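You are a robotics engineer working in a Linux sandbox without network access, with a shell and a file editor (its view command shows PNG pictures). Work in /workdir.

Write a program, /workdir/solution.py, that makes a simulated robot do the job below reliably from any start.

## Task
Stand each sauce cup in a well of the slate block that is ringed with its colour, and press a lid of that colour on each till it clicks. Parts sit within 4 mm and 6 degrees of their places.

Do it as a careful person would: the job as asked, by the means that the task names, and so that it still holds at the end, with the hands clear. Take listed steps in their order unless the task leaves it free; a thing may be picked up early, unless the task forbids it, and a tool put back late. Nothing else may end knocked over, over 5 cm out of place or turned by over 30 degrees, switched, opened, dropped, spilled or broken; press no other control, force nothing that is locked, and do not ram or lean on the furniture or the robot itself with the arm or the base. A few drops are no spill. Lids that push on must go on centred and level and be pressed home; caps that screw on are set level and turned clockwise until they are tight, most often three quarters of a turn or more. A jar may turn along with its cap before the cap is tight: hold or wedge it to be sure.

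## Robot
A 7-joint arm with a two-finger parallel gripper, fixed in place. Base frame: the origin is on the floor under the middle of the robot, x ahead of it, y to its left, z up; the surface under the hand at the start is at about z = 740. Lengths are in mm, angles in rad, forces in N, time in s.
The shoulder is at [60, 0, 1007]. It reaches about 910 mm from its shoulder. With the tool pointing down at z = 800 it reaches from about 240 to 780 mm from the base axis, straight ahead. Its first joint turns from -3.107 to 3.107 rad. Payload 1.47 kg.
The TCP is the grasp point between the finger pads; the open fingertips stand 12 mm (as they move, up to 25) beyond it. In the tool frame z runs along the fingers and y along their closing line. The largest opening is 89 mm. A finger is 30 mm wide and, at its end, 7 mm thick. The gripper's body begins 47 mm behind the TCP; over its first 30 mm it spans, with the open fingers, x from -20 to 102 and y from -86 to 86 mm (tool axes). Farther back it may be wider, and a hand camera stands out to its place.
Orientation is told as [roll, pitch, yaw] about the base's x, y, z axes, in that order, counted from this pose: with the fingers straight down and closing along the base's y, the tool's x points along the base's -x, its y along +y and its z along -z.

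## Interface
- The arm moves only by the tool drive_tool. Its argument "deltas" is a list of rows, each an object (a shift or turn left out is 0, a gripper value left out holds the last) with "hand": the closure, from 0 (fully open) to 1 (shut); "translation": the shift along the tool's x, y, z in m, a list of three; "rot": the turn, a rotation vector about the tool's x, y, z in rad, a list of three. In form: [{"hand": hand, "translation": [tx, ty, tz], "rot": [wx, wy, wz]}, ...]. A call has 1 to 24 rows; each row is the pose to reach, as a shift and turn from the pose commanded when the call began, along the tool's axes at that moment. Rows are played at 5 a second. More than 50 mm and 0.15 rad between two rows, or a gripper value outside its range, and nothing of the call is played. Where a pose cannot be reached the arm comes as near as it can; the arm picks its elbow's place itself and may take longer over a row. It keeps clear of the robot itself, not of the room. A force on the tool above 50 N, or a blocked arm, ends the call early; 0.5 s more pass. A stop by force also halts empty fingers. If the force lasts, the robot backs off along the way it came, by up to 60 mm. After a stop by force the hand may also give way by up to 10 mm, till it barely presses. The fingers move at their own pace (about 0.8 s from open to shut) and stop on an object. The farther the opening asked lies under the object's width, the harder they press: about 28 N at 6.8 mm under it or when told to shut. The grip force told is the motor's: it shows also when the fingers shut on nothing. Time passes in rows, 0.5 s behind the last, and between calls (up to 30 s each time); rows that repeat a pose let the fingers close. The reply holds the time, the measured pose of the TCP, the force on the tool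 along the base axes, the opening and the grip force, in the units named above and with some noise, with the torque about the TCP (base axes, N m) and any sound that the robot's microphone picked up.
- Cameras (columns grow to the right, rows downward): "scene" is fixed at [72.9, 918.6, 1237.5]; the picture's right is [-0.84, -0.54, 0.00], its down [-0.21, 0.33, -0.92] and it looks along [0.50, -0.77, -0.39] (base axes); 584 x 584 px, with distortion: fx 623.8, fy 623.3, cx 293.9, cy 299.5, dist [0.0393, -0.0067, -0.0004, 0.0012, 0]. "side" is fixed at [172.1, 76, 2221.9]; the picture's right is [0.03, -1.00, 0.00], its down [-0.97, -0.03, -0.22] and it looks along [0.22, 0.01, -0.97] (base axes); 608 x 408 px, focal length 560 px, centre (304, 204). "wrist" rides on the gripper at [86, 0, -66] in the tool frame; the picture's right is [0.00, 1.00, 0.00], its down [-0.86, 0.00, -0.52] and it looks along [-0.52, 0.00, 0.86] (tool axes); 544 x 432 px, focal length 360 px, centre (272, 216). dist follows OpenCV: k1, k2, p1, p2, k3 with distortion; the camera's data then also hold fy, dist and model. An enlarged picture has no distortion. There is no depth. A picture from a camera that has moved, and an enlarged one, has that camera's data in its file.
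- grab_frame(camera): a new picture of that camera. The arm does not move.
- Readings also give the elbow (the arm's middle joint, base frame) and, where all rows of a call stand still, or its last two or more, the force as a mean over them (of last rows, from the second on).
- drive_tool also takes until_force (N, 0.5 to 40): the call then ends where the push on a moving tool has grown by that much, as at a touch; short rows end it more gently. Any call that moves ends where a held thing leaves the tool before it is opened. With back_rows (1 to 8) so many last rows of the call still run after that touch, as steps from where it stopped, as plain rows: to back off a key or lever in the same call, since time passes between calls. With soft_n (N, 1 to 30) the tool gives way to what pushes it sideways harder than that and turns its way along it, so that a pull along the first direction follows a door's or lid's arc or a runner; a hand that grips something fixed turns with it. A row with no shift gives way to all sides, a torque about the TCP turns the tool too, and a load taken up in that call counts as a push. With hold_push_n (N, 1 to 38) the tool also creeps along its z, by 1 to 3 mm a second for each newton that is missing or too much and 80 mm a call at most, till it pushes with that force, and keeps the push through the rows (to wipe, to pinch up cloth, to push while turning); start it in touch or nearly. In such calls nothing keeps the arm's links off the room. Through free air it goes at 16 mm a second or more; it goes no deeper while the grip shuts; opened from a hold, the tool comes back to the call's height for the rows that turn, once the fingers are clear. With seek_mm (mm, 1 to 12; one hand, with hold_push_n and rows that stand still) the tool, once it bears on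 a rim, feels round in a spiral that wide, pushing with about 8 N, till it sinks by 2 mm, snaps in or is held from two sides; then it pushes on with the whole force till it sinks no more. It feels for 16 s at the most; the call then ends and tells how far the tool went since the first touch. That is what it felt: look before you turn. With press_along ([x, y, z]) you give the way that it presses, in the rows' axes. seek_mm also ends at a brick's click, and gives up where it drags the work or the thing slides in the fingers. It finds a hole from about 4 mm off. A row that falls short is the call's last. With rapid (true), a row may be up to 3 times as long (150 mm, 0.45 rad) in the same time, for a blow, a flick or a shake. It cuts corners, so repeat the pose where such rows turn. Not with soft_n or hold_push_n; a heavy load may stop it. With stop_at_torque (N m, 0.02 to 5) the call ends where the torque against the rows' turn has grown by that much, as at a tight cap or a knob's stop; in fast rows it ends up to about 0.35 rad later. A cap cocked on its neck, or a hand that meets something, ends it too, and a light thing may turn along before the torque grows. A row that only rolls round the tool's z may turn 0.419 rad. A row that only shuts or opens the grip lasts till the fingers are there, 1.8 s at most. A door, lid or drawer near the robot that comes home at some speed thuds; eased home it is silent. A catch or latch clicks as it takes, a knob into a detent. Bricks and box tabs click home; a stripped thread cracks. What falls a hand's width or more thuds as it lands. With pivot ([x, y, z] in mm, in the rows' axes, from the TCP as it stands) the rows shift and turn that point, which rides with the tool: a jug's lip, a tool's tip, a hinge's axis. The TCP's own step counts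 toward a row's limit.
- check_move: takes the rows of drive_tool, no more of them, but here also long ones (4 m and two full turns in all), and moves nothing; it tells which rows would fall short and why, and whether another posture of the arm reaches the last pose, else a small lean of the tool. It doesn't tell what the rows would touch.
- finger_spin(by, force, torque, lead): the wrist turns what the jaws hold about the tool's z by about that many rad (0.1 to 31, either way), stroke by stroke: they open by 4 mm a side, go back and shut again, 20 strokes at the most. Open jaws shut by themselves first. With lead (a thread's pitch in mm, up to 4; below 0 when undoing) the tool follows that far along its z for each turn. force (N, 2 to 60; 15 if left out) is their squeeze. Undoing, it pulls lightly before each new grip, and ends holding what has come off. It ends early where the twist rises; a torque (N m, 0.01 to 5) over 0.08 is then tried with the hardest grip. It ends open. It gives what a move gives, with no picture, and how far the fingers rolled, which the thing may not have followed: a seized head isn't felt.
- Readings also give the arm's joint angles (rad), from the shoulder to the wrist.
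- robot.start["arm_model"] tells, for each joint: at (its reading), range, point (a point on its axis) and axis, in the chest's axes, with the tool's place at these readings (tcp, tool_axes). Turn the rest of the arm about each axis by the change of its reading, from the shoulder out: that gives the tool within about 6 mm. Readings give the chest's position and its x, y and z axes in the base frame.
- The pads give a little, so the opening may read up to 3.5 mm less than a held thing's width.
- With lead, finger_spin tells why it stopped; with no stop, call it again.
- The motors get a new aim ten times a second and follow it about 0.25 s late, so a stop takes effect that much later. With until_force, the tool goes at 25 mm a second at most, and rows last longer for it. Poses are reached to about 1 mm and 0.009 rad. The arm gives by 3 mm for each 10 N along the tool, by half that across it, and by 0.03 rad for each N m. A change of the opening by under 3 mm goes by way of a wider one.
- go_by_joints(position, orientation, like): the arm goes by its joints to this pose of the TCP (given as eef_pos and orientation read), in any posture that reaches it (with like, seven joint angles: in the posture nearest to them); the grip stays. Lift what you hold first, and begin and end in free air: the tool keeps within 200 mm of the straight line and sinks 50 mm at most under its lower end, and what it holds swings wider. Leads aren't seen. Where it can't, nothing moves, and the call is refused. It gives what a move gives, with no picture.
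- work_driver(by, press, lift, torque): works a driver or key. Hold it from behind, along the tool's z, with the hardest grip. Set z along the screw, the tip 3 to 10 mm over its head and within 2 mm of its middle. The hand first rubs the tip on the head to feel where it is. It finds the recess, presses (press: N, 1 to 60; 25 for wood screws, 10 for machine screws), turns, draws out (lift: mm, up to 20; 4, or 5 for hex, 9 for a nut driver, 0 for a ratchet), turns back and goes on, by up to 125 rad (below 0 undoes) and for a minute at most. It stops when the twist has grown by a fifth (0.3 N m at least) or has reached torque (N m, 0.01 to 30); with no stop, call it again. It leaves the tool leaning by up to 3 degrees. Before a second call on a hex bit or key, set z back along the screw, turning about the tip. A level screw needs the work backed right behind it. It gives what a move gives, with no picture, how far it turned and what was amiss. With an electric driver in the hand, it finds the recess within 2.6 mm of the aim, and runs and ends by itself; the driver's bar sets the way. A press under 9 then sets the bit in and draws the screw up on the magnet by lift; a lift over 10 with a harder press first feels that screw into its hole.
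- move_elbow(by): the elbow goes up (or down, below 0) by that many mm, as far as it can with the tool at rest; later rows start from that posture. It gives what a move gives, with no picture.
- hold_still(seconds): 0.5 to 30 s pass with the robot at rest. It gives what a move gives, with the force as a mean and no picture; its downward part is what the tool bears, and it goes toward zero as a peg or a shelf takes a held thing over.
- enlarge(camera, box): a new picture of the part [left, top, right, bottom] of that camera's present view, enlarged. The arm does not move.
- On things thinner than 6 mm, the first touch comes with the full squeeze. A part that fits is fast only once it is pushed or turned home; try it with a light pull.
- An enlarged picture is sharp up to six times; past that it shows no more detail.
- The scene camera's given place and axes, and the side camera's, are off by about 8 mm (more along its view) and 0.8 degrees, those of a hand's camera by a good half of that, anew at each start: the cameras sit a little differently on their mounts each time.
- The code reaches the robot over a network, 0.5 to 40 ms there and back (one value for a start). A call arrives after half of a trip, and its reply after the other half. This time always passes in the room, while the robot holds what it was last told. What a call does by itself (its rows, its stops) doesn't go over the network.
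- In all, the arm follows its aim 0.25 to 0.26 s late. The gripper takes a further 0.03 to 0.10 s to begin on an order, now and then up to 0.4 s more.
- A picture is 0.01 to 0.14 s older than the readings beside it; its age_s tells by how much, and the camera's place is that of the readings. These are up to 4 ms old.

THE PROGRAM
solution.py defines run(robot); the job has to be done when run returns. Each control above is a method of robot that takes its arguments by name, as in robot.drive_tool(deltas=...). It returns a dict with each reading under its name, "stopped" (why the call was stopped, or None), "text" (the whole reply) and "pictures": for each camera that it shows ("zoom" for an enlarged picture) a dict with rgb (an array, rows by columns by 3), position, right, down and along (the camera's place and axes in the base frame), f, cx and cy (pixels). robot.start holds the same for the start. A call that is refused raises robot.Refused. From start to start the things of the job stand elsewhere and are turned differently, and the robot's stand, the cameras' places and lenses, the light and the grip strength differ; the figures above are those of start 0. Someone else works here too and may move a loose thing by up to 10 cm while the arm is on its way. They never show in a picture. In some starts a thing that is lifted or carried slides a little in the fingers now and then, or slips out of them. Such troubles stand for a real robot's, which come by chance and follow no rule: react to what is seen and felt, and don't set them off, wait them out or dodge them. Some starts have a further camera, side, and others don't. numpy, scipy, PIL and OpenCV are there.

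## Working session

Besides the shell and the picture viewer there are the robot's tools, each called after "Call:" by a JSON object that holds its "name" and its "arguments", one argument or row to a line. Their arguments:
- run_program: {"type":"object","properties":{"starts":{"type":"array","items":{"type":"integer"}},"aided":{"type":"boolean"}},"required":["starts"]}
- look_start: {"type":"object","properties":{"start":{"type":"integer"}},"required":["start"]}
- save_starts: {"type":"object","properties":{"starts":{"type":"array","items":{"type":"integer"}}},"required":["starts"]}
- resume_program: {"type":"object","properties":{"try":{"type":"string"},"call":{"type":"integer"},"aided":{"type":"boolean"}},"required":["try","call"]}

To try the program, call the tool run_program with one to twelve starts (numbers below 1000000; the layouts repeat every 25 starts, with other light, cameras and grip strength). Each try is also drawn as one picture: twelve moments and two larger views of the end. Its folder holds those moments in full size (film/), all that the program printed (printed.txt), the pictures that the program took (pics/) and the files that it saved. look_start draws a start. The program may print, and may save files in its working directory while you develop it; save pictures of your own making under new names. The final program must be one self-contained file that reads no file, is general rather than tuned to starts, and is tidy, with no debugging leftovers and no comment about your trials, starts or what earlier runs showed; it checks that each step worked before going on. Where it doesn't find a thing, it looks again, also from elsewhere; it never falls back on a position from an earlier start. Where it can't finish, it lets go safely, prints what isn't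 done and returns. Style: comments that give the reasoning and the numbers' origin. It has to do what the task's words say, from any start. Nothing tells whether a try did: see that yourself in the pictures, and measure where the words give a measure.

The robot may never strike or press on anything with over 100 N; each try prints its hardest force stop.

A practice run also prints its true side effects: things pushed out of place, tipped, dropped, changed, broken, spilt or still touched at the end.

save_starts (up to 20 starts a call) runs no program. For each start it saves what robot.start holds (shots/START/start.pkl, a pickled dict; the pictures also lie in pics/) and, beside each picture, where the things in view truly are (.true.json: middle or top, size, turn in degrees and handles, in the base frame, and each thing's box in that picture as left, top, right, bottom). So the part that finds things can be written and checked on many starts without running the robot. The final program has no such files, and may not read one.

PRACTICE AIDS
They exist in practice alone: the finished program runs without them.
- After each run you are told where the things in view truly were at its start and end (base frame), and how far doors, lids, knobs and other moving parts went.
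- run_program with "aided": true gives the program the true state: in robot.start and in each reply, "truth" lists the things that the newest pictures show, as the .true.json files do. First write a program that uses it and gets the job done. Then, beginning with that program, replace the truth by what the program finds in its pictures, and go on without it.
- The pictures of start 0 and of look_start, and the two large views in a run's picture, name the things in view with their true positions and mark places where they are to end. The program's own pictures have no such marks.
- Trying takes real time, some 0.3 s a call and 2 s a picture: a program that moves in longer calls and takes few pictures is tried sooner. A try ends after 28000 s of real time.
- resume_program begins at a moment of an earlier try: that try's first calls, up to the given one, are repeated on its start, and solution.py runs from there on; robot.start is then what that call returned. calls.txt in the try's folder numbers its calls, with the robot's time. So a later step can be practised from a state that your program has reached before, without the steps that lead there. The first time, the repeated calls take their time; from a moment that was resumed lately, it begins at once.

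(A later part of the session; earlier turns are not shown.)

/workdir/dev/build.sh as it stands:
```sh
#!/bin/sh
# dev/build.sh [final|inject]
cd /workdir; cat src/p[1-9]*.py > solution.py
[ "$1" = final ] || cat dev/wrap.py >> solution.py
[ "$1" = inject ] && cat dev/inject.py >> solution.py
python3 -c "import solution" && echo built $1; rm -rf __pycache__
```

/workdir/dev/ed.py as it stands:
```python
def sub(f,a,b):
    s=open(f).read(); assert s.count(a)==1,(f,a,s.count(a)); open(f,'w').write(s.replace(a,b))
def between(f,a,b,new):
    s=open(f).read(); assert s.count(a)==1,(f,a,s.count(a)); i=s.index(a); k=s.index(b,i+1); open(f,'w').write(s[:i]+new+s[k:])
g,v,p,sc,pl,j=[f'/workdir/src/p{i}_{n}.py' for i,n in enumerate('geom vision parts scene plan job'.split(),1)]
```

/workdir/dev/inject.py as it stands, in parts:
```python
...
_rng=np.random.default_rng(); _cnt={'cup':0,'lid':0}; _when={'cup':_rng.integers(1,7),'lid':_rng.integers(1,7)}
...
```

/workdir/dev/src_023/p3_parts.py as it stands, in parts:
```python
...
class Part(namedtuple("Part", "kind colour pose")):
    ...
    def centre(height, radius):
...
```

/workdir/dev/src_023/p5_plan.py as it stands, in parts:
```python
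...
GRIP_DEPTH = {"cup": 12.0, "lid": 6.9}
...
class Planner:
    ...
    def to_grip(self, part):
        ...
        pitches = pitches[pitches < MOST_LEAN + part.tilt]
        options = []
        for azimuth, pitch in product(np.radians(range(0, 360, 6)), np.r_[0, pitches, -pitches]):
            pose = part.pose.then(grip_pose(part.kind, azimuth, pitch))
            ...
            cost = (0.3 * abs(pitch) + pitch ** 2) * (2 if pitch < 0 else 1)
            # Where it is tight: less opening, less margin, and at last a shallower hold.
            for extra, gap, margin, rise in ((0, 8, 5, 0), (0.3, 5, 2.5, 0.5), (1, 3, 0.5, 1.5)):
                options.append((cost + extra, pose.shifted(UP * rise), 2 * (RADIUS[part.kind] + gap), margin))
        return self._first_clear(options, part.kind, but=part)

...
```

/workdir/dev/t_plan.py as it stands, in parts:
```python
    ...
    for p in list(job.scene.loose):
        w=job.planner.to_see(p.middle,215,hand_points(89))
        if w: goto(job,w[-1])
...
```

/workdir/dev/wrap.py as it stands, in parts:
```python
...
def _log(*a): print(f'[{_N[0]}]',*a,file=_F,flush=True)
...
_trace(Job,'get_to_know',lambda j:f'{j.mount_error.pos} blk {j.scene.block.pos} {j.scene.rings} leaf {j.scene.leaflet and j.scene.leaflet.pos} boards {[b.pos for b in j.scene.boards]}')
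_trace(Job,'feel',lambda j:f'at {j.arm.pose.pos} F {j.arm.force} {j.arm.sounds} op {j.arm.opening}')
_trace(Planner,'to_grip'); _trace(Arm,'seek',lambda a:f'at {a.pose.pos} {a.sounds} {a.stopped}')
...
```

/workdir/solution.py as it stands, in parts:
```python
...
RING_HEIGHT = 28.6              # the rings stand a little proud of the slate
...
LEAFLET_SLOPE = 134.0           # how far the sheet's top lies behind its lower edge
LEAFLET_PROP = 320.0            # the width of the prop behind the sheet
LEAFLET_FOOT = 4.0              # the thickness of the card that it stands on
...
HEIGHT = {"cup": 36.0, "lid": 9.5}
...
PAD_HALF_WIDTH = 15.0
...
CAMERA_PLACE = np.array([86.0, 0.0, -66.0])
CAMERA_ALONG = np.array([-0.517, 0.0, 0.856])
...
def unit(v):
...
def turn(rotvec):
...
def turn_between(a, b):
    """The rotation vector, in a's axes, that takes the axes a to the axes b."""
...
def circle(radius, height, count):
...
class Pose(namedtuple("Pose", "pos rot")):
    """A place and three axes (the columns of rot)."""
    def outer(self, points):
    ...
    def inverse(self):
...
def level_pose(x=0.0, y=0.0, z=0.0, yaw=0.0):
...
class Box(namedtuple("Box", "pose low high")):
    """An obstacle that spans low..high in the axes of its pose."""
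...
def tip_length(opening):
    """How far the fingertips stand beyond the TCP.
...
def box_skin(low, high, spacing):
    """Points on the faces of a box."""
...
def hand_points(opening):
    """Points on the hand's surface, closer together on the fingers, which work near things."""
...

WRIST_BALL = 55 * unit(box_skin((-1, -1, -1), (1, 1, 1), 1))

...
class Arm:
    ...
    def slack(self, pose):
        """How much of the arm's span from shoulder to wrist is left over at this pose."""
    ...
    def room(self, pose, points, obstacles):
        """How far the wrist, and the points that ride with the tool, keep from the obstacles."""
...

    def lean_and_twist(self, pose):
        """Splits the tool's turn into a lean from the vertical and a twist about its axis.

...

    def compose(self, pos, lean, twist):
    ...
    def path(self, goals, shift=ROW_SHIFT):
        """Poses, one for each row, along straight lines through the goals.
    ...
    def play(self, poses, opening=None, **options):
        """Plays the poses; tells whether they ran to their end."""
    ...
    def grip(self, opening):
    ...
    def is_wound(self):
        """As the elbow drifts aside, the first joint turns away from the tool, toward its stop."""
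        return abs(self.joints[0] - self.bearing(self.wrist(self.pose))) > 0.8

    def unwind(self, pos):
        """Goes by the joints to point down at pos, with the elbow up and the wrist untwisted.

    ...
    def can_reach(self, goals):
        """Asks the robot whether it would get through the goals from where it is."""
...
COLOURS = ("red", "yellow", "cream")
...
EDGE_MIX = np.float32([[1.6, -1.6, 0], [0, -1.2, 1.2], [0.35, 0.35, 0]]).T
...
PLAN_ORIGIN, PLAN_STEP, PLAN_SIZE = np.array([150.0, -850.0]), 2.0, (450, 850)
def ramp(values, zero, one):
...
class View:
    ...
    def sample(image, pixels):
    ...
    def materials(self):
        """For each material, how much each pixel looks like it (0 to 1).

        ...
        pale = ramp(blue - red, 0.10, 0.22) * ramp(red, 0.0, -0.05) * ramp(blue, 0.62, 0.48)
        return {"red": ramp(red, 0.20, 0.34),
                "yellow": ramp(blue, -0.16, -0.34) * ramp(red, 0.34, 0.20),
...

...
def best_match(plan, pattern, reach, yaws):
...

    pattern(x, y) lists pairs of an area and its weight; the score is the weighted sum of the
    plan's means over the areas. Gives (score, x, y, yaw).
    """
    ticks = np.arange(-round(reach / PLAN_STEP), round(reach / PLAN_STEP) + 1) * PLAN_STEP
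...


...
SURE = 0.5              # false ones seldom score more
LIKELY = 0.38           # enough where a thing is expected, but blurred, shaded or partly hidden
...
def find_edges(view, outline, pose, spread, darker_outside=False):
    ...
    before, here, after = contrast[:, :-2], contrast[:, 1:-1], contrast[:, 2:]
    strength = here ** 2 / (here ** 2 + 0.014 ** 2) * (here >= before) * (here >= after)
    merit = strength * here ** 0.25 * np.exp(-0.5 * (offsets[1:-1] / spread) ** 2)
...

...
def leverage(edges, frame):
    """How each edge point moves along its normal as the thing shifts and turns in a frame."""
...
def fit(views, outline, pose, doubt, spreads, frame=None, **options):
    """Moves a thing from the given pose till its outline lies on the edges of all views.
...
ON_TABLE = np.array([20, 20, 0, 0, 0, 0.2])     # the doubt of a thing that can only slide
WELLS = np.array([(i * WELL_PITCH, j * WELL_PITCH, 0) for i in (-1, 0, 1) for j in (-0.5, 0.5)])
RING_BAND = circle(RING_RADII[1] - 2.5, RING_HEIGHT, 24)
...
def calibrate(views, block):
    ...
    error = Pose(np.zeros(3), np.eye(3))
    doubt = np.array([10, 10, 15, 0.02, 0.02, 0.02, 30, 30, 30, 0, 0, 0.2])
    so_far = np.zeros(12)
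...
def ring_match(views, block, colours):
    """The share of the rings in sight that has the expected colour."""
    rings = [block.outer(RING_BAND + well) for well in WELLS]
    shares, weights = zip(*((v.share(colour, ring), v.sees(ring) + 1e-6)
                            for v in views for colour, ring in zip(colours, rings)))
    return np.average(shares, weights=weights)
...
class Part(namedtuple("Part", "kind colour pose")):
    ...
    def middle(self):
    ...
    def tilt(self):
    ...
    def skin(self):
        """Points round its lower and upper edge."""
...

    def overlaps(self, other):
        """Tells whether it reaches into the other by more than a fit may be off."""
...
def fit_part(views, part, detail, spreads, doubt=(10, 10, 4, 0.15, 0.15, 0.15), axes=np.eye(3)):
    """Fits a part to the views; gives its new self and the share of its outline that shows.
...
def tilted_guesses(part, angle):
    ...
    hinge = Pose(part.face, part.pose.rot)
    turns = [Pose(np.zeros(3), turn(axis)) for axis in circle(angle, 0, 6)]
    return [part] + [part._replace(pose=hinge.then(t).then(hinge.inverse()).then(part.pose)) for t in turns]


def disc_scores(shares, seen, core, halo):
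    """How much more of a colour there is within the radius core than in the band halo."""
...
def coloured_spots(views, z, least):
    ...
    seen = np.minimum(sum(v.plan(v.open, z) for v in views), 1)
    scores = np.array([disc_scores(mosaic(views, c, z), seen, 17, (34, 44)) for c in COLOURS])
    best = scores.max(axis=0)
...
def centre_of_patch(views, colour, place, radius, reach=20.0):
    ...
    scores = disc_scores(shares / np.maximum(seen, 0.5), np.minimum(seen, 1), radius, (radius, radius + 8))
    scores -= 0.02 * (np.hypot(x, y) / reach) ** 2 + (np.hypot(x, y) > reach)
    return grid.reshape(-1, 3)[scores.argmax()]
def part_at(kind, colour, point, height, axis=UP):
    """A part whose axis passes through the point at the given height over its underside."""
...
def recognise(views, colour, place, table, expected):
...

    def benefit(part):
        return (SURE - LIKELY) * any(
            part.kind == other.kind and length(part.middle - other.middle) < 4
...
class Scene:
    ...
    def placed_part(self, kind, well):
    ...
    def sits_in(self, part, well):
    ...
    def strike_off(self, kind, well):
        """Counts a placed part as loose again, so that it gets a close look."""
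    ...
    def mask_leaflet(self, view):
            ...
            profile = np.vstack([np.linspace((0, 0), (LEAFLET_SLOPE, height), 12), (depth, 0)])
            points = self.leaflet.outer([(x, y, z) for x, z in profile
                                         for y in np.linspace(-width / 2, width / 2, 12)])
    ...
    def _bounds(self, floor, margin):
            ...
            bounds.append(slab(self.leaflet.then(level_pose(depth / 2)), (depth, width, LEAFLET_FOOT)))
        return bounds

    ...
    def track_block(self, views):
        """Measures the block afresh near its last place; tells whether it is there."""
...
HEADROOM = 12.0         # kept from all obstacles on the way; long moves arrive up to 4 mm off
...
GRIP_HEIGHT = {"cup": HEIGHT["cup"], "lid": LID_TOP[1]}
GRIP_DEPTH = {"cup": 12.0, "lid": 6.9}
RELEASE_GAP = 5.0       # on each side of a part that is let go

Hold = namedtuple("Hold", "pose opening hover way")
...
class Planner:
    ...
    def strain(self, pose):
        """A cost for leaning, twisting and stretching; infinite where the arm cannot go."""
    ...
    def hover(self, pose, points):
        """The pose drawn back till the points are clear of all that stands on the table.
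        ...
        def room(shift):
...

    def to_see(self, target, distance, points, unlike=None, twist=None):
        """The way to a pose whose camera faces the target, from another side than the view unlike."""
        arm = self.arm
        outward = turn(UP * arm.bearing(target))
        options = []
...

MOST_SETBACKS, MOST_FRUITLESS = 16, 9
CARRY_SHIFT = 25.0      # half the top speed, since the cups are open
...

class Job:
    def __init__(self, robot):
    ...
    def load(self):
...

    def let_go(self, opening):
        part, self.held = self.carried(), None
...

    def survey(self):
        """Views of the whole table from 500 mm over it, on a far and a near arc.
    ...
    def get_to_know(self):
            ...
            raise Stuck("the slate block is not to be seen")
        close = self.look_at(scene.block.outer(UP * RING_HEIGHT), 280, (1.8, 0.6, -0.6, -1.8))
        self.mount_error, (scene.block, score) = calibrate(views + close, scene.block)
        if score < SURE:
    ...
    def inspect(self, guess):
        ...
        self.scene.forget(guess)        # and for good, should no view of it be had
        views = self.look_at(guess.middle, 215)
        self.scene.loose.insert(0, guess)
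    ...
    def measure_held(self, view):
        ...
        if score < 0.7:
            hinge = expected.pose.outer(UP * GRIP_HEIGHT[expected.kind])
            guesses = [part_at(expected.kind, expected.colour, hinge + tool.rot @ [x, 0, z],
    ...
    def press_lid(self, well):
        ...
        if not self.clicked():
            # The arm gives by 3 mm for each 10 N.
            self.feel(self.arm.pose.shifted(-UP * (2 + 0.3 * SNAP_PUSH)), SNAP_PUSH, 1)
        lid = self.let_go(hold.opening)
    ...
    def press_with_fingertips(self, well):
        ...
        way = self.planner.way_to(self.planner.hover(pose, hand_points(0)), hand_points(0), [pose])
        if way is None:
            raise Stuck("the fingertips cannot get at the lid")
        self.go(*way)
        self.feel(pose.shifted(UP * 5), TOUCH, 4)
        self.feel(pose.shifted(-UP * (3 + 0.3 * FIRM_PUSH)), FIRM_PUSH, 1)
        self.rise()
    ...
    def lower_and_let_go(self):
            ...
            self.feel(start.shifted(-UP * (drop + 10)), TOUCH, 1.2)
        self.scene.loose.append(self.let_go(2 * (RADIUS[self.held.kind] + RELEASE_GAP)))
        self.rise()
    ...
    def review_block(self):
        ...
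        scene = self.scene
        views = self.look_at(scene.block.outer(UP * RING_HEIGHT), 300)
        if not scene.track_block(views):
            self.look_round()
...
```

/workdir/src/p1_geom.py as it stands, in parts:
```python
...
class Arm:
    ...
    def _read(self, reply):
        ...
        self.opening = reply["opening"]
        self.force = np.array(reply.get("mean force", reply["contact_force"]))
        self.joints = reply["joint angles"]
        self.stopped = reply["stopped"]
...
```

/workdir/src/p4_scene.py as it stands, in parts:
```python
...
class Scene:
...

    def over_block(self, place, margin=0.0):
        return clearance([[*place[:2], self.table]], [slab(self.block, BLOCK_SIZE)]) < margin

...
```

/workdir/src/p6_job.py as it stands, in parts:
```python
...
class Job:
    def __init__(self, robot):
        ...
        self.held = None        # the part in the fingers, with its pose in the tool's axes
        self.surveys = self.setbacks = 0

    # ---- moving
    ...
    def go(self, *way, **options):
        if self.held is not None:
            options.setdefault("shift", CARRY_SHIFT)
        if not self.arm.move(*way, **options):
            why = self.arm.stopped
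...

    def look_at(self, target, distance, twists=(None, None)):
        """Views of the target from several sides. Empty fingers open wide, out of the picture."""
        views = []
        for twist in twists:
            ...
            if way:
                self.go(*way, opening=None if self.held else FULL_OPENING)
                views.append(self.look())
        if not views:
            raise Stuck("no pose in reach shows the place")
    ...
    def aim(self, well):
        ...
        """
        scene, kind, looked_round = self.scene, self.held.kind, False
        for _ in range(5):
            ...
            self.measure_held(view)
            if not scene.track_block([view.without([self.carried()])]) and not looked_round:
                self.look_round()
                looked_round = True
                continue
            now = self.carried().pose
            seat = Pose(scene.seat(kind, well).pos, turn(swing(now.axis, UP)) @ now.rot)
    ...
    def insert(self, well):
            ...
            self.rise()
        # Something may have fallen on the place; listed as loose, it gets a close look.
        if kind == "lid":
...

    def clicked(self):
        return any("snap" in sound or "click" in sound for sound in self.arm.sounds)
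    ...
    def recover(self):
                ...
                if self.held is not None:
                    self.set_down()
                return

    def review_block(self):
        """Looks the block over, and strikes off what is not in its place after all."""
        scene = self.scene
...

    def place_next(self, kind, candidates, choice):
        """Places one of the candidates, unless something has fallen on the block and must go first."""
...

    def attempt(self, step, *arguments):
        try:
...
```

```bash
cd /workdir/dev; python3 - <<'E'
from ed import *
sub(j,'''        self.surveys = self.setbacks = 0
''','''        self.tried = []         # the places of the parts and seats tried so far
        self.surveys = self.setbacks = 0
''')
sub(j,'''    def look_at(self, target, distance, twists=(None, None)):
        """Views of the target from several sides. Empty fingers open wide, out of the picture."""
''','''    def go_and_look(self, way):
        """Empty fingers open wide on the way, out of the picture."""
        self.go(*way, opening=None if self.held else FULL_OPENING)
        return self.look()

    def look_at(self, target, distance, twists=(None, None)):
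        """Views of the target from several sides."""
''')
s=open(j).read()
s=s.replace('''                self.go(*way, opening=None if self.held else FULL_OPENING)
                views.append(self.look())
''','''                views.append(self.go_and_look(way))
'''); open(j,'w').write(s)
sub(j,'''        if self.held is not None:
            views = [v.without([self.held._replace(pose=v.tool.then(self.held.pose))]) for v in views]
''','')
sub(j,'''scene, kind, looked_round = self.scene, self.held.kind, False''','''scene, kind = self.scene, self.held.kind''')
sub(j,''' and not looked_round:
                self.look_round()
                looked_round = True
                continue
''',''':
                self.set_down()
                self.look_round()
                raise Stuck("the block is no longer where it was")
''')
between(j,'''        # Something may have fallen on the place''','''    def clicked(''','''        part = self.held
        self.set_down()
        # Something may have fallen into the well or onto the cup.
        self.scene.placed.pop(("cup", well), None)
        self.inspect(Part("cup", part.colour, self.scene.seat("cup", well)))
        raise Stuck(f"the {part} does not go into its place")

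''')
between(j,'''    def place_next(''','''    def attempt(''','''    def choose(self, options, place_of):
        """The first of the options; one that was tried twice in vain lets the others go ahead."""
        def tries(option):
            return sum(length(place_of(option) - place) < 20 for place in self.tried)

        option = min(options, key=lambda option: tries(option) // 2)
        self.tried.append(place_of(option))
        return option

    def place_next(self, kind, candidates):
        """Places one of the candidates. What has fallen on the block is cleared away first."""
        scene = self.scene
        fallen = [p for p in scene.loose if scene.over_block(p.middle)]
        part = self.inspect(self.choose(fallen + candidates, lambda p: p.middle))
        if part is None:
            return
        self.pick(part)
        wells = scene.open_wells(kind, part.colour) if part.kind == kind else []
        if not wells or angle_between(self.held.pose.axis, -UP) > MOST_SLANT:
            self.set_down()
            return
        # The farthest well first, so that later parts are not carried over it.
        wells.sort(key=lambda w: -length(scene.seat(kind, w).pos - part.middle))
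        well = self.choose(wells, lambda w: scene.seat(kind, w).pos)
        (self.stand_cup if kind == "cup" else self.press_lid)(well)

    def place_all(self, kind):
        """Places the parts of one kind, for as long as that makes headway."""
        scene, fruitless = self.scene, 0
        while scene.open_wells(kind) and fruitless < MOST_FRUITLESS and self.setbacks < MOST_SETBACKS:
            candidates = self.search(kind)
            if not candidates:
                return
            if fruitless or self.arm.is_wound():
                self.unwind()
            before = len(scene.placed)
            self.attempt(self.place_next, kind, candidates)
            fruitless = 0 if len(scene.placed) > before else fruitless + 1

''')
sub(sc,'''    def over_block(self, place, margin=0.0):
        return clearance([[*place[:2], self.table]], [slab(self.block, BLOCK_SIZE)]) < margin''','''    def over_block(self, place):
        return clearance([[*place[:2], self.table]], [slab(self.block, BLOCK_SIZE)]) < 0''')
sub(pl,'''            # Where it is tight: less opening, less margin, and at last a shallower hold.
            for extra, gap, margin, rise in ((0, 8, 5, 0), (0.3, 5, 2.5, 0.5), (1, 3, 0.5, 1.5)):
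                options.append((cost + extra, pose.shifted(UP * rise), 2 * (RADIUS[part.kind] + gap), margin))
''','''            for extra, gap, margin, rise in tiers:
                opening = 2 * (RADIUS[part.kind] + gap)
                options.append((cost + extra, pose.shifted(UP * rise), opening, margin))
''')
sub(pl,'''        options = []
        for azimuth, pitch''','''        # Where it is tight, at an extra cost: less opening, less margin and a shallower hold.
        tiers = ((0, 8, 5, 0), (0.3, 5, 2.5, 0.5), (1, 3, 0.5, 1.5),
                 (3, 2.5, 0, GRIP_DEPTH[part.kind] / 2))
        options = []
        for azimuth, pitch''')
E
./build.sh inject; python3 t_map.py | paste - - - - - ; grep -c unwind ../runs/026*/log.txt; grep -c 'check:' ../runs/026*/log.txt
```

```text
built inject
lid 155	  gap 20 85555832	  gap 30 58588853	  gap 40 88888855	  gap 55 88888888
lid 55	  gap 20 55553XX	  gap 30 885582X	  gap 40 8888883	  gap 55 888885
lid -45	  gap 20 33XXX	  gap 30 5853X	  gap 40 5582X	  gap 55 8885
cup -45	  gap 20 5333XXX	  gap 30 58855XX	  gap 40 888885X	  gap 55 8888555
cup 55	  gap 20 32XXX	  gap 30 5533X	  gap 40 8588X	  gap 55 8885
cup 155	  gap 20 2X	  gap 30 5X	  gap 40 5	  gap 55 8
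../runs/026_start102/log.txt:9
../runs/026_start105/log.txt:8
../runs/026_start117/log.txt:9
../runs/026_start14/log.txt:8
../runs/026_start7/log.txt:22
../runs/026_start9/log.txt:3
../runs/026_start102/log.txt:0
../runs/026_start105/log.txt:0
../runs/026_start117/log.txt:0
../runs/026_start14/log.txt:0
../runs/026_start7/log.txt:0
../runs/026_start9/log.txt:0
```

```bash
cd /workdir; awk 'length>100 {print FILENAME":"FNR": "$0}' src/*.py | sed 's/^src\/p\(.\)_[a-z]*.py/\1/'
```

```text
1:312:         self.play([self.pose] * 3, seek_mm=width, hold_push_n=push, press_along=(-UP @ self.pose.rot).tolist())
2:101:                 "brown": ramp(blue + red, 0.10, 0.20) * ramp(red, -0.08, -0.02) * ramp(red, 0.34, 0.24),
2:106:         """The products xx, xy and yy of the picture's slopes, scaled so that any clear edge gives 1."""
2:116:         lens = np.array([[self.focal, 0, self.centre[0]], [0, self.focal, self.centre[1]], [0, 0, 1]])
2:186:     slopes = gaussian_filter1d(rgb, 1.3, axis=1, order=1) / (rgb.mean(axis=1, keepdims=True) + 25) @ EDGE_MIX
2:226:         change = np.linalg.solve(weighted @ matrix + prior, weighted @ edges.offsets - prior @ so_far)
2:325:         matrix = np.vstack([np.c_[-leverage(e, v.pose), leverage(e, block)] for e, v in zip(sets, views)])
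2:336:     return [max(COLOURS, key=lambda c: sum(v.share(c, block.outer(RING_BAND + well)) for v in views))
2:372:             boards.append(fit(views, outline, level_pose(x, y, table, yaw), ON_TABLE, (5, 3, 2)).pose)
3:42:         twin = self.kind == other.kind and length(self.middle - other.middle) < 0.8 * HEIGHT[self.kind]
3:66:     for end, count, face_shows in ((foot, foot_count, eye[2] < foot[1]), (top, 56, eye[2] > top[1])):
3:100:             if all(length(part.face - p.face) > 0.7 or angle_between(part.pose.axis, p.pose.axis) > 0.03
3:104:     return max((fit_part(views, part, "all", (1.5, 1.5, 1, finest, finest), **freedom) for part in rough),
3:118:     return [part] + [part._replace(pose=hinge.then(t).then(hinge.inverse()).then(part.pose)) for t in turns]
3:128:         means.append(cv2.filter2D(shares, -1, kernel) / np.maximum(cv2.filter2D(seen, -1, kernel), least))
3:141:         yield COLOURS[scores[:, cell[1], cell[0]].argmax()], np.r_[PLAN_ORIGIN + np.array(cell) * PLAN_STEP, z]
3:153:     shares = sum(v.sample(v.materials[colour], p) * v.sample(v.open, p) for v, p in zip(views, pixels))
3:154:     scores = disc_scores(shares / np.maximum(seen, 0.5), np.minimum(seen, 1), radius, (radius, radius + 8))
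3:214:     return max(((part, score + benefit(part)) for part, score in found + expected), key=itemgetter(1))
4:80:             sheet = self.leaflet.then(Pose(np.zeros(3), turn([0, np.arctan2(LEAFLET_SLOPE, height), 0])))
4:84:                                   np.array([thickness, half, np.hypot(LEAFLET_SLOPE, height)]) + margin))
4:85:             bounds.append(slab(self.leaflet.then(level_pose(depth / 2)), (depth, width, LEAFLET_FOOT)))
4:150:         wells = [w for w in self.open_wells("cup", part.colour) if part.kind == "cup" and self.sits_in(part, w)]
5:26:     touch = [np.sign(pitch) * (from_side - PAD_HALF_WIDTH), 0, tip_length(2 * RADIUS[kind]) - from_tip]
5:65:             detour = [p.shifted([-np.clip(p.pos[0] - 450, 0, pull), 0, rise]) for p in (arm.pose, goal)]
5:67:             if (all(arm.slack(p) > 0 and arm.room(p, points, airspace) > need for p in arm.path(way, 25))
5:88:             if all(self.arm.room(pose.shifted((hover.pos - pose.pos) * share), points, obstacles) > 0.3
5:120:             options.append((extra + 0.1 * abs(yaw), pose, 2 * (RADIUS[held.kind] + RELEASE_GAP), margin))
5:125:         spots = np.array([self.arm.shoulder * [1, 1, 0] + [r * np.cos(b), r * np.sin(b), self.scene.table]
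5:133:         """The way to a pose whose camera faces the target, from another side than the view unlike."""
5:144:             if angle_between(along, -UP) > 0.87 or unlike and angle_between(along, unlike.pose.axis) < 0.44:
5:146:             effort = 0.2 * length(turn_between(arm.pose.rot, rot)) if twist is None else abs(turned - twist)
5:151:                  and clearance(np.linspace(pose.outer(CAMERA_PLACE), target, 12)[:-2], airspace[1:]) > 25)
6:11: MOST_SLANT = 0.72       # a part held more aslant hides the block from the camera: it is gripped anew
6:41:             self.scene.loose.append(part._replace(pose=level_pose(*part.middle[:2], self.scene.table)))
6:68:         home = arm.shoulder * [1, 1, 0] + turn(UP * arm.bearing(arm.pose.pos)) @ [400, 0, self.scene.table + 300]
6:99:             way = self.planner.to_see(target, distance, self.load(), views[-1] if views else None, twist)
6:115:         far = [(b, 490, 42) for b in ((55, 33, 11, -11, -33, -55) if other else (42, 21, 0, -21, -42))]
6:121:             pos = arm.shoulder * [1, 1, 0] + outward @ [reach, 0, self.scene.table + 390 - 60 * other]
6:122:             way = self.planner.way_to(arm.compose(pos, outward @ [0, -np.radians(lean), 0], 0), self.load())
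6:181:         alike = [p for p in self.scene.loose if str(p) == str(guess) and length(p.middle - guess.middle) < 45]
6:192:                                GRIP_HEIGHT[expected.kind], turn(tool.rot[:, 1] * pitch) @ expected.pose.axis)
6:262:             if length(home.pos - hold.pose.pos) < 4 and length(turn_between(home.rot, hold.pose.rot)) < 0.1:
6:328:                    key=lambda p: self.planner.strain(p) + 10 * (arm.room(p, hand_points(0), self.scene.airspace()[1:]) < 5))
6:349:             hold = self.planner.to_put(self.held, target.pose.shifted(UP * (spot[2] - target.skin[:, 2].min())))
6:384:                     or self.measure_seated(self.look_at(scene.placed_part(kind, well).face, 215), kind, well)):
6:416:         while scene.open_wells(kind) and fruitless < MOST_FRUITLESS and self.setbacks < MOST_SETBACKS:
6:437:         return [f"a {ring} {kind}" for kind in ("cup", "lid") for well, ring in enumerate(self.scene.rings)
```

```bash
cd /workdir/dev; cp -r ../src src_026b; python3 - <<'E'
from ed import *
# ---- geometry
sub(g,'''        self.play([self.pose] * 3, seek_mm=width, hold_push_n=push, press_along=(-UP @ self.pose.rot).tolist())
''','''        down = (-UP @ self.pose.rot).tolist()
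        self.play([self.pose] * 3, seek_mm=width, hold_push_n=push, press_along=down)
''')
sub(g,'''    def lean_and_twist(''','''    def polar(self, bearing, reach, z):
        """The place at that bearing and reach from the robot's axis."""
        return np.r_[self.shoulder[:2] + reach * np.array([np.cos(bearing), np.sin(bearing)]), z]

    def lean_and_twist(''')
sub(g,'''WRIST_BALL = 55 * unit(box_skin((-1, -1, -1), (1, 1, 1), 1))''','''WRIST_BALL = 55 * unit(box_skin((-1, -1, -1), (1, 1, 1), 1))    # encloses the wrist joint''')
sub(g,'''        """As the elbow drifts aside, the first joint turns away from the tool, toward its stop."""
''','''        """As the elbow drifts aside, the first joint turns away from the tool, toward its stop.

        At the table's ends the stop is 2.3 rad away, and one part may take half of that.
        """
''')
# ---- vision
sub(v,'''        return {"red": ramp(red, 0.20, 0.34),''','''        warm = ramp(red, -0.08, -0.02) * ramp(red, 0.34, 0.24)
        return {"red": ramp(red, 0.20, 0.34),''')
sub(v,'''ramp(blue + red, 0.10, 0.20) * ramp(red, -0.08, -0.02) * ramp(red, 0.34, 0.24),''','''warm * ramp(blue + red, 0.10, 0.20),''')
sub(v,'''of the picture's slopes, scaled so that any clear edge gives 1."""''','''of the picture's slopes; any clear edge gives 1."""''')
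sub(v,'''        lens = np.array([[self.focal, 0, self.centre[0]], [0, self.focal, self.centre[1]], [0, 0, 1]])
''','''        lens = np.c_[self.focal * np.eye(3, 2), [*self.centre, 1]]
''')
sub(v,'''    slopes = gaussian_filter1d(rgb, 1.3, axis=1, order=1) / (rgb.mean(axis=1, keepdims=True) + 25) @ EDGE_MIX
''','''    level = rgb.mean(axis=1, keepdims=True) + 25
    slopes = gaussian_filter1d(rgb, 1.3, axis=1, order=1) / level @ EDGE_MIX
''')
sub(v,'''    strength = here ** 2 /''','''    # The wood's grain stays under a contrast of 0.014.
    strength = here ** 2 /''')
sub(v,'''        change = np.linalg.solve(weighted @ matrix + prior, weighted @ edges.offsets - prior @ so_far)
''','''        change = np.linalg.solve(weighted @ matrix + prior,
                                 weighted @ edges.offsets - prior @ so_far)
''')
sub(v,'''leverage(e, block)] for e, v in zip(sets, views)])''','''leverage(e, block)]
                            for e, v in zip(sets, views)])''')
sub(v,'''    doubt = np.array([10, 10, 15,''','''    # For the mount, twice its described error; the block may shift and turn, but not tilt.
    doubt = np.array([10, 10, 15,''')
sub(v,'''    return [max(COLOURS, key=lambda c: sum(v.share(c, block.outer(RING_BAND + well)) for v in views))
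            for well in WELLS]
''','''    rings = [block.outer(RING_BAND + well) for well in WELLS]
    return [max(COLOURS, key=lambda c: sum(v.share(c, ring) for v in views)) for ring in rings]
''')
sub(v,'''            boards.append(fit(views, outline, level_pose(x, y, table, yaw), ON_TABLE, (5, 3, 2)).pose)
''','''            rough = level_pose(x, y, table, yaw)
            boards.append(fit(views, outline, rough, ON_TABLE, (5, 3, 2)).pose)
''')
sub(v,'''    plan's means over the areas. Gives (score, x, y, yaw).
''','''    plan's means over the areas: 1 at best, and a third of that where much is hidden.
    Gives (score, x, y, yaw).
''')
# ---- parts
sub(p,'''        twin = self.kind == other.kind and length(self.middle - other.middle) < 0.8 * HEIGHT[self.kind]
        return twin or clearance(self.pose.outer(core), [other.solid]) < -2.5
''','''        same_place = length(self.middle - other.middle) < 0.8 * HEIGHT[self.kind]
        return (self.kind == other.kind and same_place
                or clearance(self.pose.outer(core), [other.solid]) < -2.5)
''')
sub(p,'''((foot, foot_count, eye[2] < foot[1]), (top, 56, eye[2] > top[1])):''','''((foot, foot_count, eye[2] < foot[1]),
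                                   (top, 56, eye[2] > top[1])):''')
sub(p,'''    def overlaps(''','''    def matches(self, other, shift, tilt):
        """Tells whether the other is of its kind and posed like it, within the shift and tilt."""
        return (self.kind == other.kind and length(self.face - other.face) <= shift
                and angle_between(self.pose.axis, other.pose.axis) <= tilt)

    def overlaps(''')
sub(p,'''            if all(length(part.face - p.face) > 0.7 or angle_between(part.pose.axis, p.pose.axis) > 0.03
                   for p in rough):
''','''            if not any(part.matches(other, 0.7, 0.03) for other in rough):
''')
sub(p,'''    return max((fit_part(views, part, "all", (1.5, 1.5, 1, finest, finest), **freedom) for part in rough),
               key=itemgetter(1))
''','''    return max((fit_part(views, part, "all", (1.5, 1.5, 1, finest, finest), **freedom)
                for part in rough), key=itemgetter(1))
''')
sub(p,'''    turns = [Pose(np.zeros(3), turn(axis)) for axis in circle(angle, 0, 6)]
    return [part] + [part._replace(pose=hinge.then(t).then(hinge.inverse()).then(part.pose)) for t in turns]
''','''    on_hinge = hinge.inverse().then(part.pose)
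    return [part] + [part._replace(pose=Pose(hinge.pos, hinge.rot @ turn(axis)).then(on_hinge))
                     for axis in circle(angle, 0, 6)]
''')
sub(p,'''        means.append(cv2.filter2D(shares, -1, kernel) / np.maximum(cv2.filter2D(seen, -1, kernel), least))
''','''        in_sight = np.maximum(cv2.filter2D(seen, -1, kernel), least)
        means.append(cv2.filter2D(shares, -1, kernel) / in_sight)
''')
sub(p,'''        yield COLOURS[scores[:, cell[1], cell[0]].argmax()], np.r_[PLAN_ORIGIN + np.array(cell) * PLAN_STEP, z]
''','''        colour = COLOURS[scores[:, cell[1], cell[0]].argmax()]
        yield colour, np.r_[PLAN_ORIGIN + np.array(cell) * PLAN_STEP, z]
''')
sub(p,'''    scores = np.array([disc_scores(mosaic''','''    # The core is smaller than a cup's face, and the halo lies beyond a lid or a ring.
    scores = np.array([disc_scores(mosaic''')
between(p,'''    shares = sum(v.sample(v.materials[colour], p)''','''    scores -= 0.02''','''    shares = sum(v.sample(v.materials[colour], p) * v.sample(v.open, p)
                 for v, p in zip(views, pixels)) / np.maximum(seen, 0.5)
    scores = disc_scores(shares, np.minimum(seen, 1), radius, (radius, radius + 8))
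''')
s=open(p).read(); i=s.index('\n    def benefit(part)')
open(p,'w').write(s[:i]+'''    return max(((part, score + (SURE - LIKELY) * any(part.matches(e, 4, 0.1) for e, _ in expected))
                for part, score in found + expected), key=itemgetter(1))
''')
# ---- scene
between(sc,'''            sheet = self.leaflet.then(''','''        return bounds''','''            slant, extent = np.arctan2(LEAFLET_SLOPE, height), np.hypot(LEAFLET_SLOPE, height)
            sheet = self.leaflet.then(Pose(np.zeros(3), turn([0, slant, 0])))
            # The sheet counts as so thick that it cannot slip between the hand's points.
            for thickness, half in ((20, width / 2), (depth, LEAFLET_PROP / 2)):
                bounds.append(Box(sheet, np.array([0, -half, 0]) - margin,
                                  np.array([thickness, half, extent]) + margin))
            foot = self.leaflet.then(level_pose(depth / 2))
            bounds.append(slab(foot, (depth, width, LEAFLET_FOOT)))
''')
sub(sc,'''part.colour) if part.kind == "cup" and self.sits_in(part, w)]''','''part.colour)
                 if part.kind == "cup" and self.sits_in(part, w)]''')
# ---- planner
sub(pl,'''    touch = [np.sign(pitch) * (from_side - PAD_HALF_WIDTH), 0, tip_length(2 * RADIUS[kind]) - from_tip]
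''','''    tip = tip_length(2 * RADIUS[kind])
    touch = [np.sign(pitch) * (from_side - PAD_HALF_WIDTH), 0, tip - from_tip]
''')
sub(pl,'''0, rise]) for p in (arm.pose, goal)]''','''0, rise])
                      for p in (arm.pose, goal)]''')
sub(pl,'''            if (all(arm.slack(p) > 0 and arm.room(p, points, airspace) > need for p in arm.path(way, 25))
                    and arm.can_reach(way + list(then))):
''','''            clear = all(arm.slack(p) > 0 and arm.room(p, points, airspace) > need
                        for p in arm.path(way, 25))
            if clear and arm.can_reach(way + list(then)):
''')
sub(pl,'''            if all(self.arm.room(pose.shifted((hover.pos - pose.pos) * share), points, obstacles) > 0.3
                   for share in (0.15, 0.4, 0.7, 1)):
''','''            descent = (pose.shifted((hover.pos - pose.pos) * t) for t in (0.15, 0.4, 0.7, 1))
            if all(self.arm.room(p, points, obstacles) > 0.3 for p in descent):
''')
sub(pl,'''            options.append((extra + 0.1 * abs(yaw), pose, 2 * (RADIUS[held.kind] + RELEASE_GAP), margin))
''','''            options.append((extra + 0.1 * abs(yaw), pose, RELEASE_OPENING[held.kind], margin))
''')
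sub(pl,'''RELEASE_GAP = 5.0       # on each side of a part that is let go
''','''# 5 mm a side frees a part and leaves the fingers room between the cups.
RELEASE_OPENING = {kind: 2 * (radius + 5) for kind, radius in RADIUS.items()}
''')
sub(pl,'''        spots = np.array([self.arm.shoulder * [1, 1, 0] + [r * np.cos(b), r * np.sin(b), self.scene.table]
                          for r in range(340, 600, 30) for b in np.radians(range(-66, 67, 4))])
''','''        spots = np.array([self.arm.polar(np.radians(bearing), reach, self.scene.table)
                          for reach in range(340, 600, 30) for bearing in range(-66, 67, 4)])
''')
s=open(pl).read(); i=s.index('    def to_see(')
open(pl,'w').write(s[:i]+'''    def to_see(self, target, distance, points, earlier, twist=None):
        """The way to a pose whose camera faces the target, from another side than earlier views."""
        arm, airspace = self.arm, self.scene.airspace()
        outward = turn(UP * arm.bearing(target))
        options = []
        for ahead, aside, turned, farther in product((0, 0.3, 0.6, 0.9, 1.2), (0, -0.35, 0.35),
                                                     np.linspace(-2, 2, 9), (0, 70)):
            rot = arm.compose(target, outward @ [aside, -ahead, 0], turned).rot
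            along = rot @ CAMERA_ALONG
            pose = Pose(target - along * (distance + farther) - rot @ CAMERA_PLACE, rot)
            # Past 50 degrees from the vertical, neighbours hide the target; two views need
            # 25 degrees between them to tell heights.
            if (angle_between(along, -UP) > 0.87
                    or any(angle_between(along, view.pose.axis) < 0.44 for view in earlier)):
                continue
            effort = (0.2 * length(turn_between(arm.pose.rot, rot)) if twist is None
                      else abs(turned - twist))
            options.append((self.strain(pose) + effort + farther / 100, pose))

        def is_clear(pose):
            sight = np.linspace(pose.outer(CAMERA_PLACE), target, 12)[:-2]
            return (arm.room(pose, points, airspace) > HEADROOM
                    and clearance(sight, airspace[1:]) > 25)

        poses = (pose for cost, pose in sorted(options, key=itemgetter(0))
                 if cost < np.inf and is_clear(pose))
        return next(filter(None, (self.way_to(pose, points) for pose in islice(poses, 8))), None)
''')
# ---- job
between(j,'''MOST_SETBACKS, MOST_FRUITLESS''','''class Job''','''MOST_SETBACKS = 16      # in the whole job
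MOST_FRUITLESS = 9      # turns in a row with nothing placed; a fallen cup may take four
CLOSE_LOOK = 215.0      # camera to part: about as near as the fingers keep clear of the table
BLOCK_LOOK = 290.0      # camera to block: about as near as the whole block stays in the picture
CARRY_SHIFT = 25.0      # half the top speed, since the cups are open
TOUCH = 4.0             # ten times the noise of the force reading
GIVE = 0.3              # mm for each newton along the tool, from the robot's description
SNAP_PUSH = 16.0        # lids click at 11 to 13 N; the pads begin to slide at about 15 N
FIRM_PUSH = 25.0        # twice what a lid needs
SEEK_WIDTH, SEEK_PUSH = 2.5, 13.0       # a spiral wider than the cup's play would tip the cup
MOST_SLANT = 0.72       # a part held more aslant hides the block from the camera


''')
sub(j,'''            self.scene.loose.append(part._replace(pose=level_pose(*part.middle[:2], self.scene.table)))
''','''            below = level_pose(*part.middle[:2], self.scene.table)
            self.scene.loose.append(part._replace(pose=below))      # the first place to look
''')
between(j,'''        home = arm.shoulder''','''    def let_go''','''        home = arm.polar(arm.bearing(arm.pose.pos), 400, self.scene.table + 300)
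        # A move by the joints may stray, so all but its last hand's length is done in rows.
        with suppress(Stuck):
            if length(arm.pose.pos - home) > 130:
                self.go(*self.planner.way_to(arm.compose(home, np.zeros(3), 0), self.load()) or [])
            if length(arm.pose.pos - home) < 130:
                arm.unwind(home)

''')
sub(j,'''views[-1] if views else None, twist)''','''views[-1:], twist)''')
between(j,'''        far = [(b, 490, 42)''','''            if way:
                views.append(self.go_and_look(way))
        if not views:
            raise Stuck("the arm''','''        far = (55, 33, 11, -11, -33, -55) if other else (42, 21, 0, -21, -42)
        near = (-54, -18, 18, 54) if other else (-36, 0, 36)
        stations = [(bearing, 490, 42) for bearing in far] + [(bearing, 410, 24) for bearing in near]
        side = 1 if arm.pose.pos[1] > 0 else -1
        views = []
        for degrees, reach, lean in stations:
            bearing = side * np.radians(degrees)
            pos = arm.polar(bearing, reach, self.scene.table + 390 - 60 * other)
            pose = arm.compose(pos, turn(UP * bearing) @ [0, -np.radians(lean), 0], 0)
            way = self.planner.way_to(pose, self.load())
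''')
sub(j,'''[(bearing, 490, 42) for bearing in far] + [(bearing, 410, 24) for bearing in near]''','''[(b, 490, 42) for b in far] + [(b, 410, 24) for b in near]''')
sub(j,'''        close = self.look_at(scene.block.outer(UP * RING_HEIGHT), 280, (1.8, 0.6, -0.6, -1.8))
''','''        close = self.look_at_block(twists=(1.8, 0.6, -0.6, -1.8))
''')
sub(j,'''    def survey(self):''','''    def look_at_block(self, **options):
        return self.look_at(self.scene.block.outer(UP * RING_HEIGHT), BLOCK_LOOK, **options)

    def survey(self):''')
sub(j,'''self.look_at(guess.middle, 215)''','''self.look_at(guess.middle, CLOSE_LOOK)''')
sub(j,'''        alike = [p for p in self.scene.loose if str(p) == str(guess) and length(p.middle - guess.middle) < 45]
''','''        alike = [p for p in self.scene.loose
                 if str(p) == str(guess) and length(p.middle - guess.middle) < 45]
''')
between(j,'''            hinge = expected.pose.outer(''','''                       for x, z in''','''            kind, colour, pose = expected
            hinge = pose.outer(UP * GRIP_HEIGHT[kind])
            guesses = [part_at(kind, colour, hinge + tool.rot @ [x, 0, z], GRIP_HEIGHT[kind],
                               turn(tool.rot[:, 1] * pitch) @ pose.axis)
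''')
sub(j,'''            if length(home.pos - hold.pose.pos) < 4 and length(turn_between(home.rot, hold.pose.rot)) < 0.1:
''','''            if (length(home.pos - hold.pose.pos) < 4
                    and length(turn_between(home.rot, hold.pose.rot)) < 0.1):
''')
sub(j,'''            # The arm gives by 3 mm for each 10 N.
            self.feel(self.arm.pose.shifted(-UP * (2 + 0.3 * SNAP_PUSH)), SNAP_PUSH, 1)''','''            self.feel(self.arm.pose.shifted(-UP * (2 + GIVE * SNAP_PUSH)), SNAP_PUSH, 1)''')
between(j,'''        arm = self.arm
        top = self.scene.seat''','''        if way is None:
            raise Stuck("the fingertips''','''        arm, planner, points = self.arm, self.planner, hand_points(0)
        top = self.scene.seat("lid", well).pos + UP * (HEIGHT["lid"] + tip_length(0))
        outward, leaflet = turn(UP * arm.bearing(top)), self.scene.airspace()[1:]
        pose = min((arm.compose(top, outward @ [0, -lean, 0], twist)
                    for lean, twist in product((0, 0.15, 0.3), (0, -0.8, 0.8, -1.6, 1.6))),
                   key=lambda p: planner.strain(p) + 10 * (arm.room(p, points, leaflet) < 5))
        arm.grip(0)
        way = planner.way_to(planner.hover(pose, points), points, [pose])
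''')
sub(j,'(3 + 0.3 * FIRM_PUSH)','(3 + GIVE * FIRM_PUSH)')
sub(j,'''            hold = self.planner.to_put(self.held, target.pose.shifted(UP * (spot[2] - target.skin[:, 2].min())))
''','''            on_table = target.pose.shifted(UP * (spot[2] - target.skin[:, 2].min()))
            hold = self.planner.to_put(self.held, on_table)
''')
sub(j,'''self.let_go(2 * (RADIUS[self.held.kind] + RELEASE_GAP))''','''self.let_go(RELEASE_OPENING[self.held.kind])''')
between(j,'''        views = self.look_at(scene.block.outer(UP * RING_HEIGHT), 300)
        if not''','''    def choose(''','''        views = self.look_at_block()
        if not scene.track_block(views):
            self.look_round()
            views = self.look_at_block()
        for kind, well in list(scene.placed):
            covered = kind == "cup" and ("lid", well) in scene.placed
            if not (covered or self.measure_seated(views, kind, well)):
                closer = self.look_at(scene.placed_part(kind, well).face, CLOSE_LOOK)
                if not self.measure_seated(closer, kind, well):
                    scene.strike_off(kind, well)

''')
sub(j,'''        while scene.open_wells(kind) and fruitless < MOST_FRUITLESS and self.setbacks < MOST_SETBACKS:
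''','''        while (scene.open_wells(kind)
               and fruitless < MOST_FRUITLESS and self.setbacks < MOST_SETBACKS):
''')
sub(j,'''        return [f"a {ring} {kind}" for kind in ("cup", "lid") for well, ring in enumerate(self.scene.rings)
                if (kind, well) not in self.scene.placed]''','''        return [f"a {ring} {kind}" for kind in ("cup", "lid")
                for well, ring in enumerate(self.scene.rings)
                if (kind, well) not in self.scene.placed]''')
E
./build.sh final; cd ..; awk 'length>100 {print FILENAME":"FNR": "$0}' src/*.py; python3 - <<'E'
import ast,builtins,collections
t=ast.parse(open('/workdir/solution.py').read())
defs=set();uses=collections.Counter()
for n in ast.walk(t):
    if isinstance(n,(ast.FunctionDef,ast.ClassDef)): defs.add(n.name)
    elif isinstance(n,ast.arg): defs.add(n.arg)
    elif isinstance(n,ast.alias): defs.add(n.asname or n.name)
    elif isinstance(n,ast.ExceptHandler) and n.name: defs.add(n.name)
    elif isinstance(n,ast.Name):
        if isinstance(n.ctx,ast.Load): uses[n.id]+=1
        else: defs.add(n.id)
attrs={n.attr for n in ast.walk(t) if isinstance(n,ast.Attribute) and isinstance(n.ctx,ast.Load)}
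print('undefined',[u for u in uses if u not in defs and not hasattr(builtins,u)])
print('unused',[d for d in defs if d not in uses and d not in attrs])
print('unused attr',{n.attr for n in ast.walk(t) if isinstance(n,ast.Attribute) and isinstance(n.ctx,ast.Store)}-attrs)
for f in ast.walk(t):
    if isinstance(f,ast.FunctionDef):
        N=[n for n in ast.walk(f) if isinstance(n,ast.Name)]
        u={n.id for n in N if isinstance(n.ctx,ast.Store)}-{n.id for n in N if isinstance(n.ctx,ast.Load)}-{'_'}
        if u: print(f.name,u)
E
```

```text
built final
undefined []
unused ['__str__', '_view', '_', '__init__', '_pose', 'run']
unused attr {'force'}
```

```bash
cd /workdir/dev; python3 - <<'E'
from ed import *
sub(g,'''        self.force = np.array(reply.get("mean force", reply["contact_force"]))
''','')
sub(v,"# The wood's grain stays under a contrast of 0.014.","# A contrast of 0.014, about a tenth in brightness, counts as half an edge.")
sub('wrap.py',' F {j.arm.force}','')
E
sed -i 's/215,hand_points(89))/215,hand_points(89),[])/' t_plan.py
cat >> inject.py <<'E'
# fake a moved block once; one lid with too weak a push
_pl=Job.press_lid; _n=[0]; _k=_rng.integers(1,5)
def _press(self,well):
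    global SNAP_PUSH,SEEK_PUSH,TOUCH
    _n[0]+=1
    if _n[0]==_k+2:
        _log('!! INJECT block'); self.scene.block=self.scene.block.then(level_pose(*_rng.uniform(-50,50,2),0,_rng.uniform(-.3,.3)))
    if _n[0]!=_k: return _pl(self,well)
    _log('!! INJECT weak'); old=SNAP_PUSH,SEEK_PUSH,TOUCH; SNAP_PUSH,SEEK_PUSH,TOUCH=2,4,2
    try: return _pl(self,well)
    finally: SNAP_PUSH,SEEK_PUSH,TOUCH=old
Job.press_lid=_press
E
./build.sh inject; python3 t_plan.py 6 12 | cut -c1-300; cd ..; python3 dev/t_replay.py 026_start7 026_start105 | cut -c1-200
```

```text
built inject
6 12 cup[802. 271.] p38 g8 sl24 leaf19 out1.0 put6 0.4s; lid[ 875. -267.] p49 g3 sl13 leaf4 out0.7 put6 0.4s
12 12 cup[665. 534.] p38 g8 sl17 leaf158 out1.0 put6 0.4s; lid[ 890. -106.] p54 g5 sl4 leaf9 out0.6 put6 0.7s
   off 357 red cup [360.1  309.22 760.29] 1.7258527792309162 (0.8366508666504167, np.float64(4.274147220769084), (303, 'red', 'cup', array([360., 310., 760.]), 6))
   off 448 red cup [358.82 310.51 760.24] 1.5702902048383915 (1.3026714897917733, np.float64(4.4297097951616085), (303, 'red', 'cup', array([360., 310., 760.]), 6))
   off 476 red cup [359.09 310.45 760.19] 1.4133929463366544 (1.0355961065906294, np.float64(4.586607053663346), (303, 'red', 'cup', array([360., 310., 760.]), 6))
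   off 851 red cup [361.1  309.53 760.18] 1.3661895107852045 (1.208941471598429, np.float64(4.633810489214795), (303, 'red', 'cup', array([360., 310., 760.]), 6))
   off 913 red cup [360.69 309.96 760.11] 1.1641878206956757 (0.6989681904871089, np.float64(4.835812179304324), (303, 'red', 'cup', array([360., 310., 760.]), 6))
s/026_start7 first 12 max err [2.7 4.8] 65s
026_start105 first 12 max err [2.7 3. ] 44s
```

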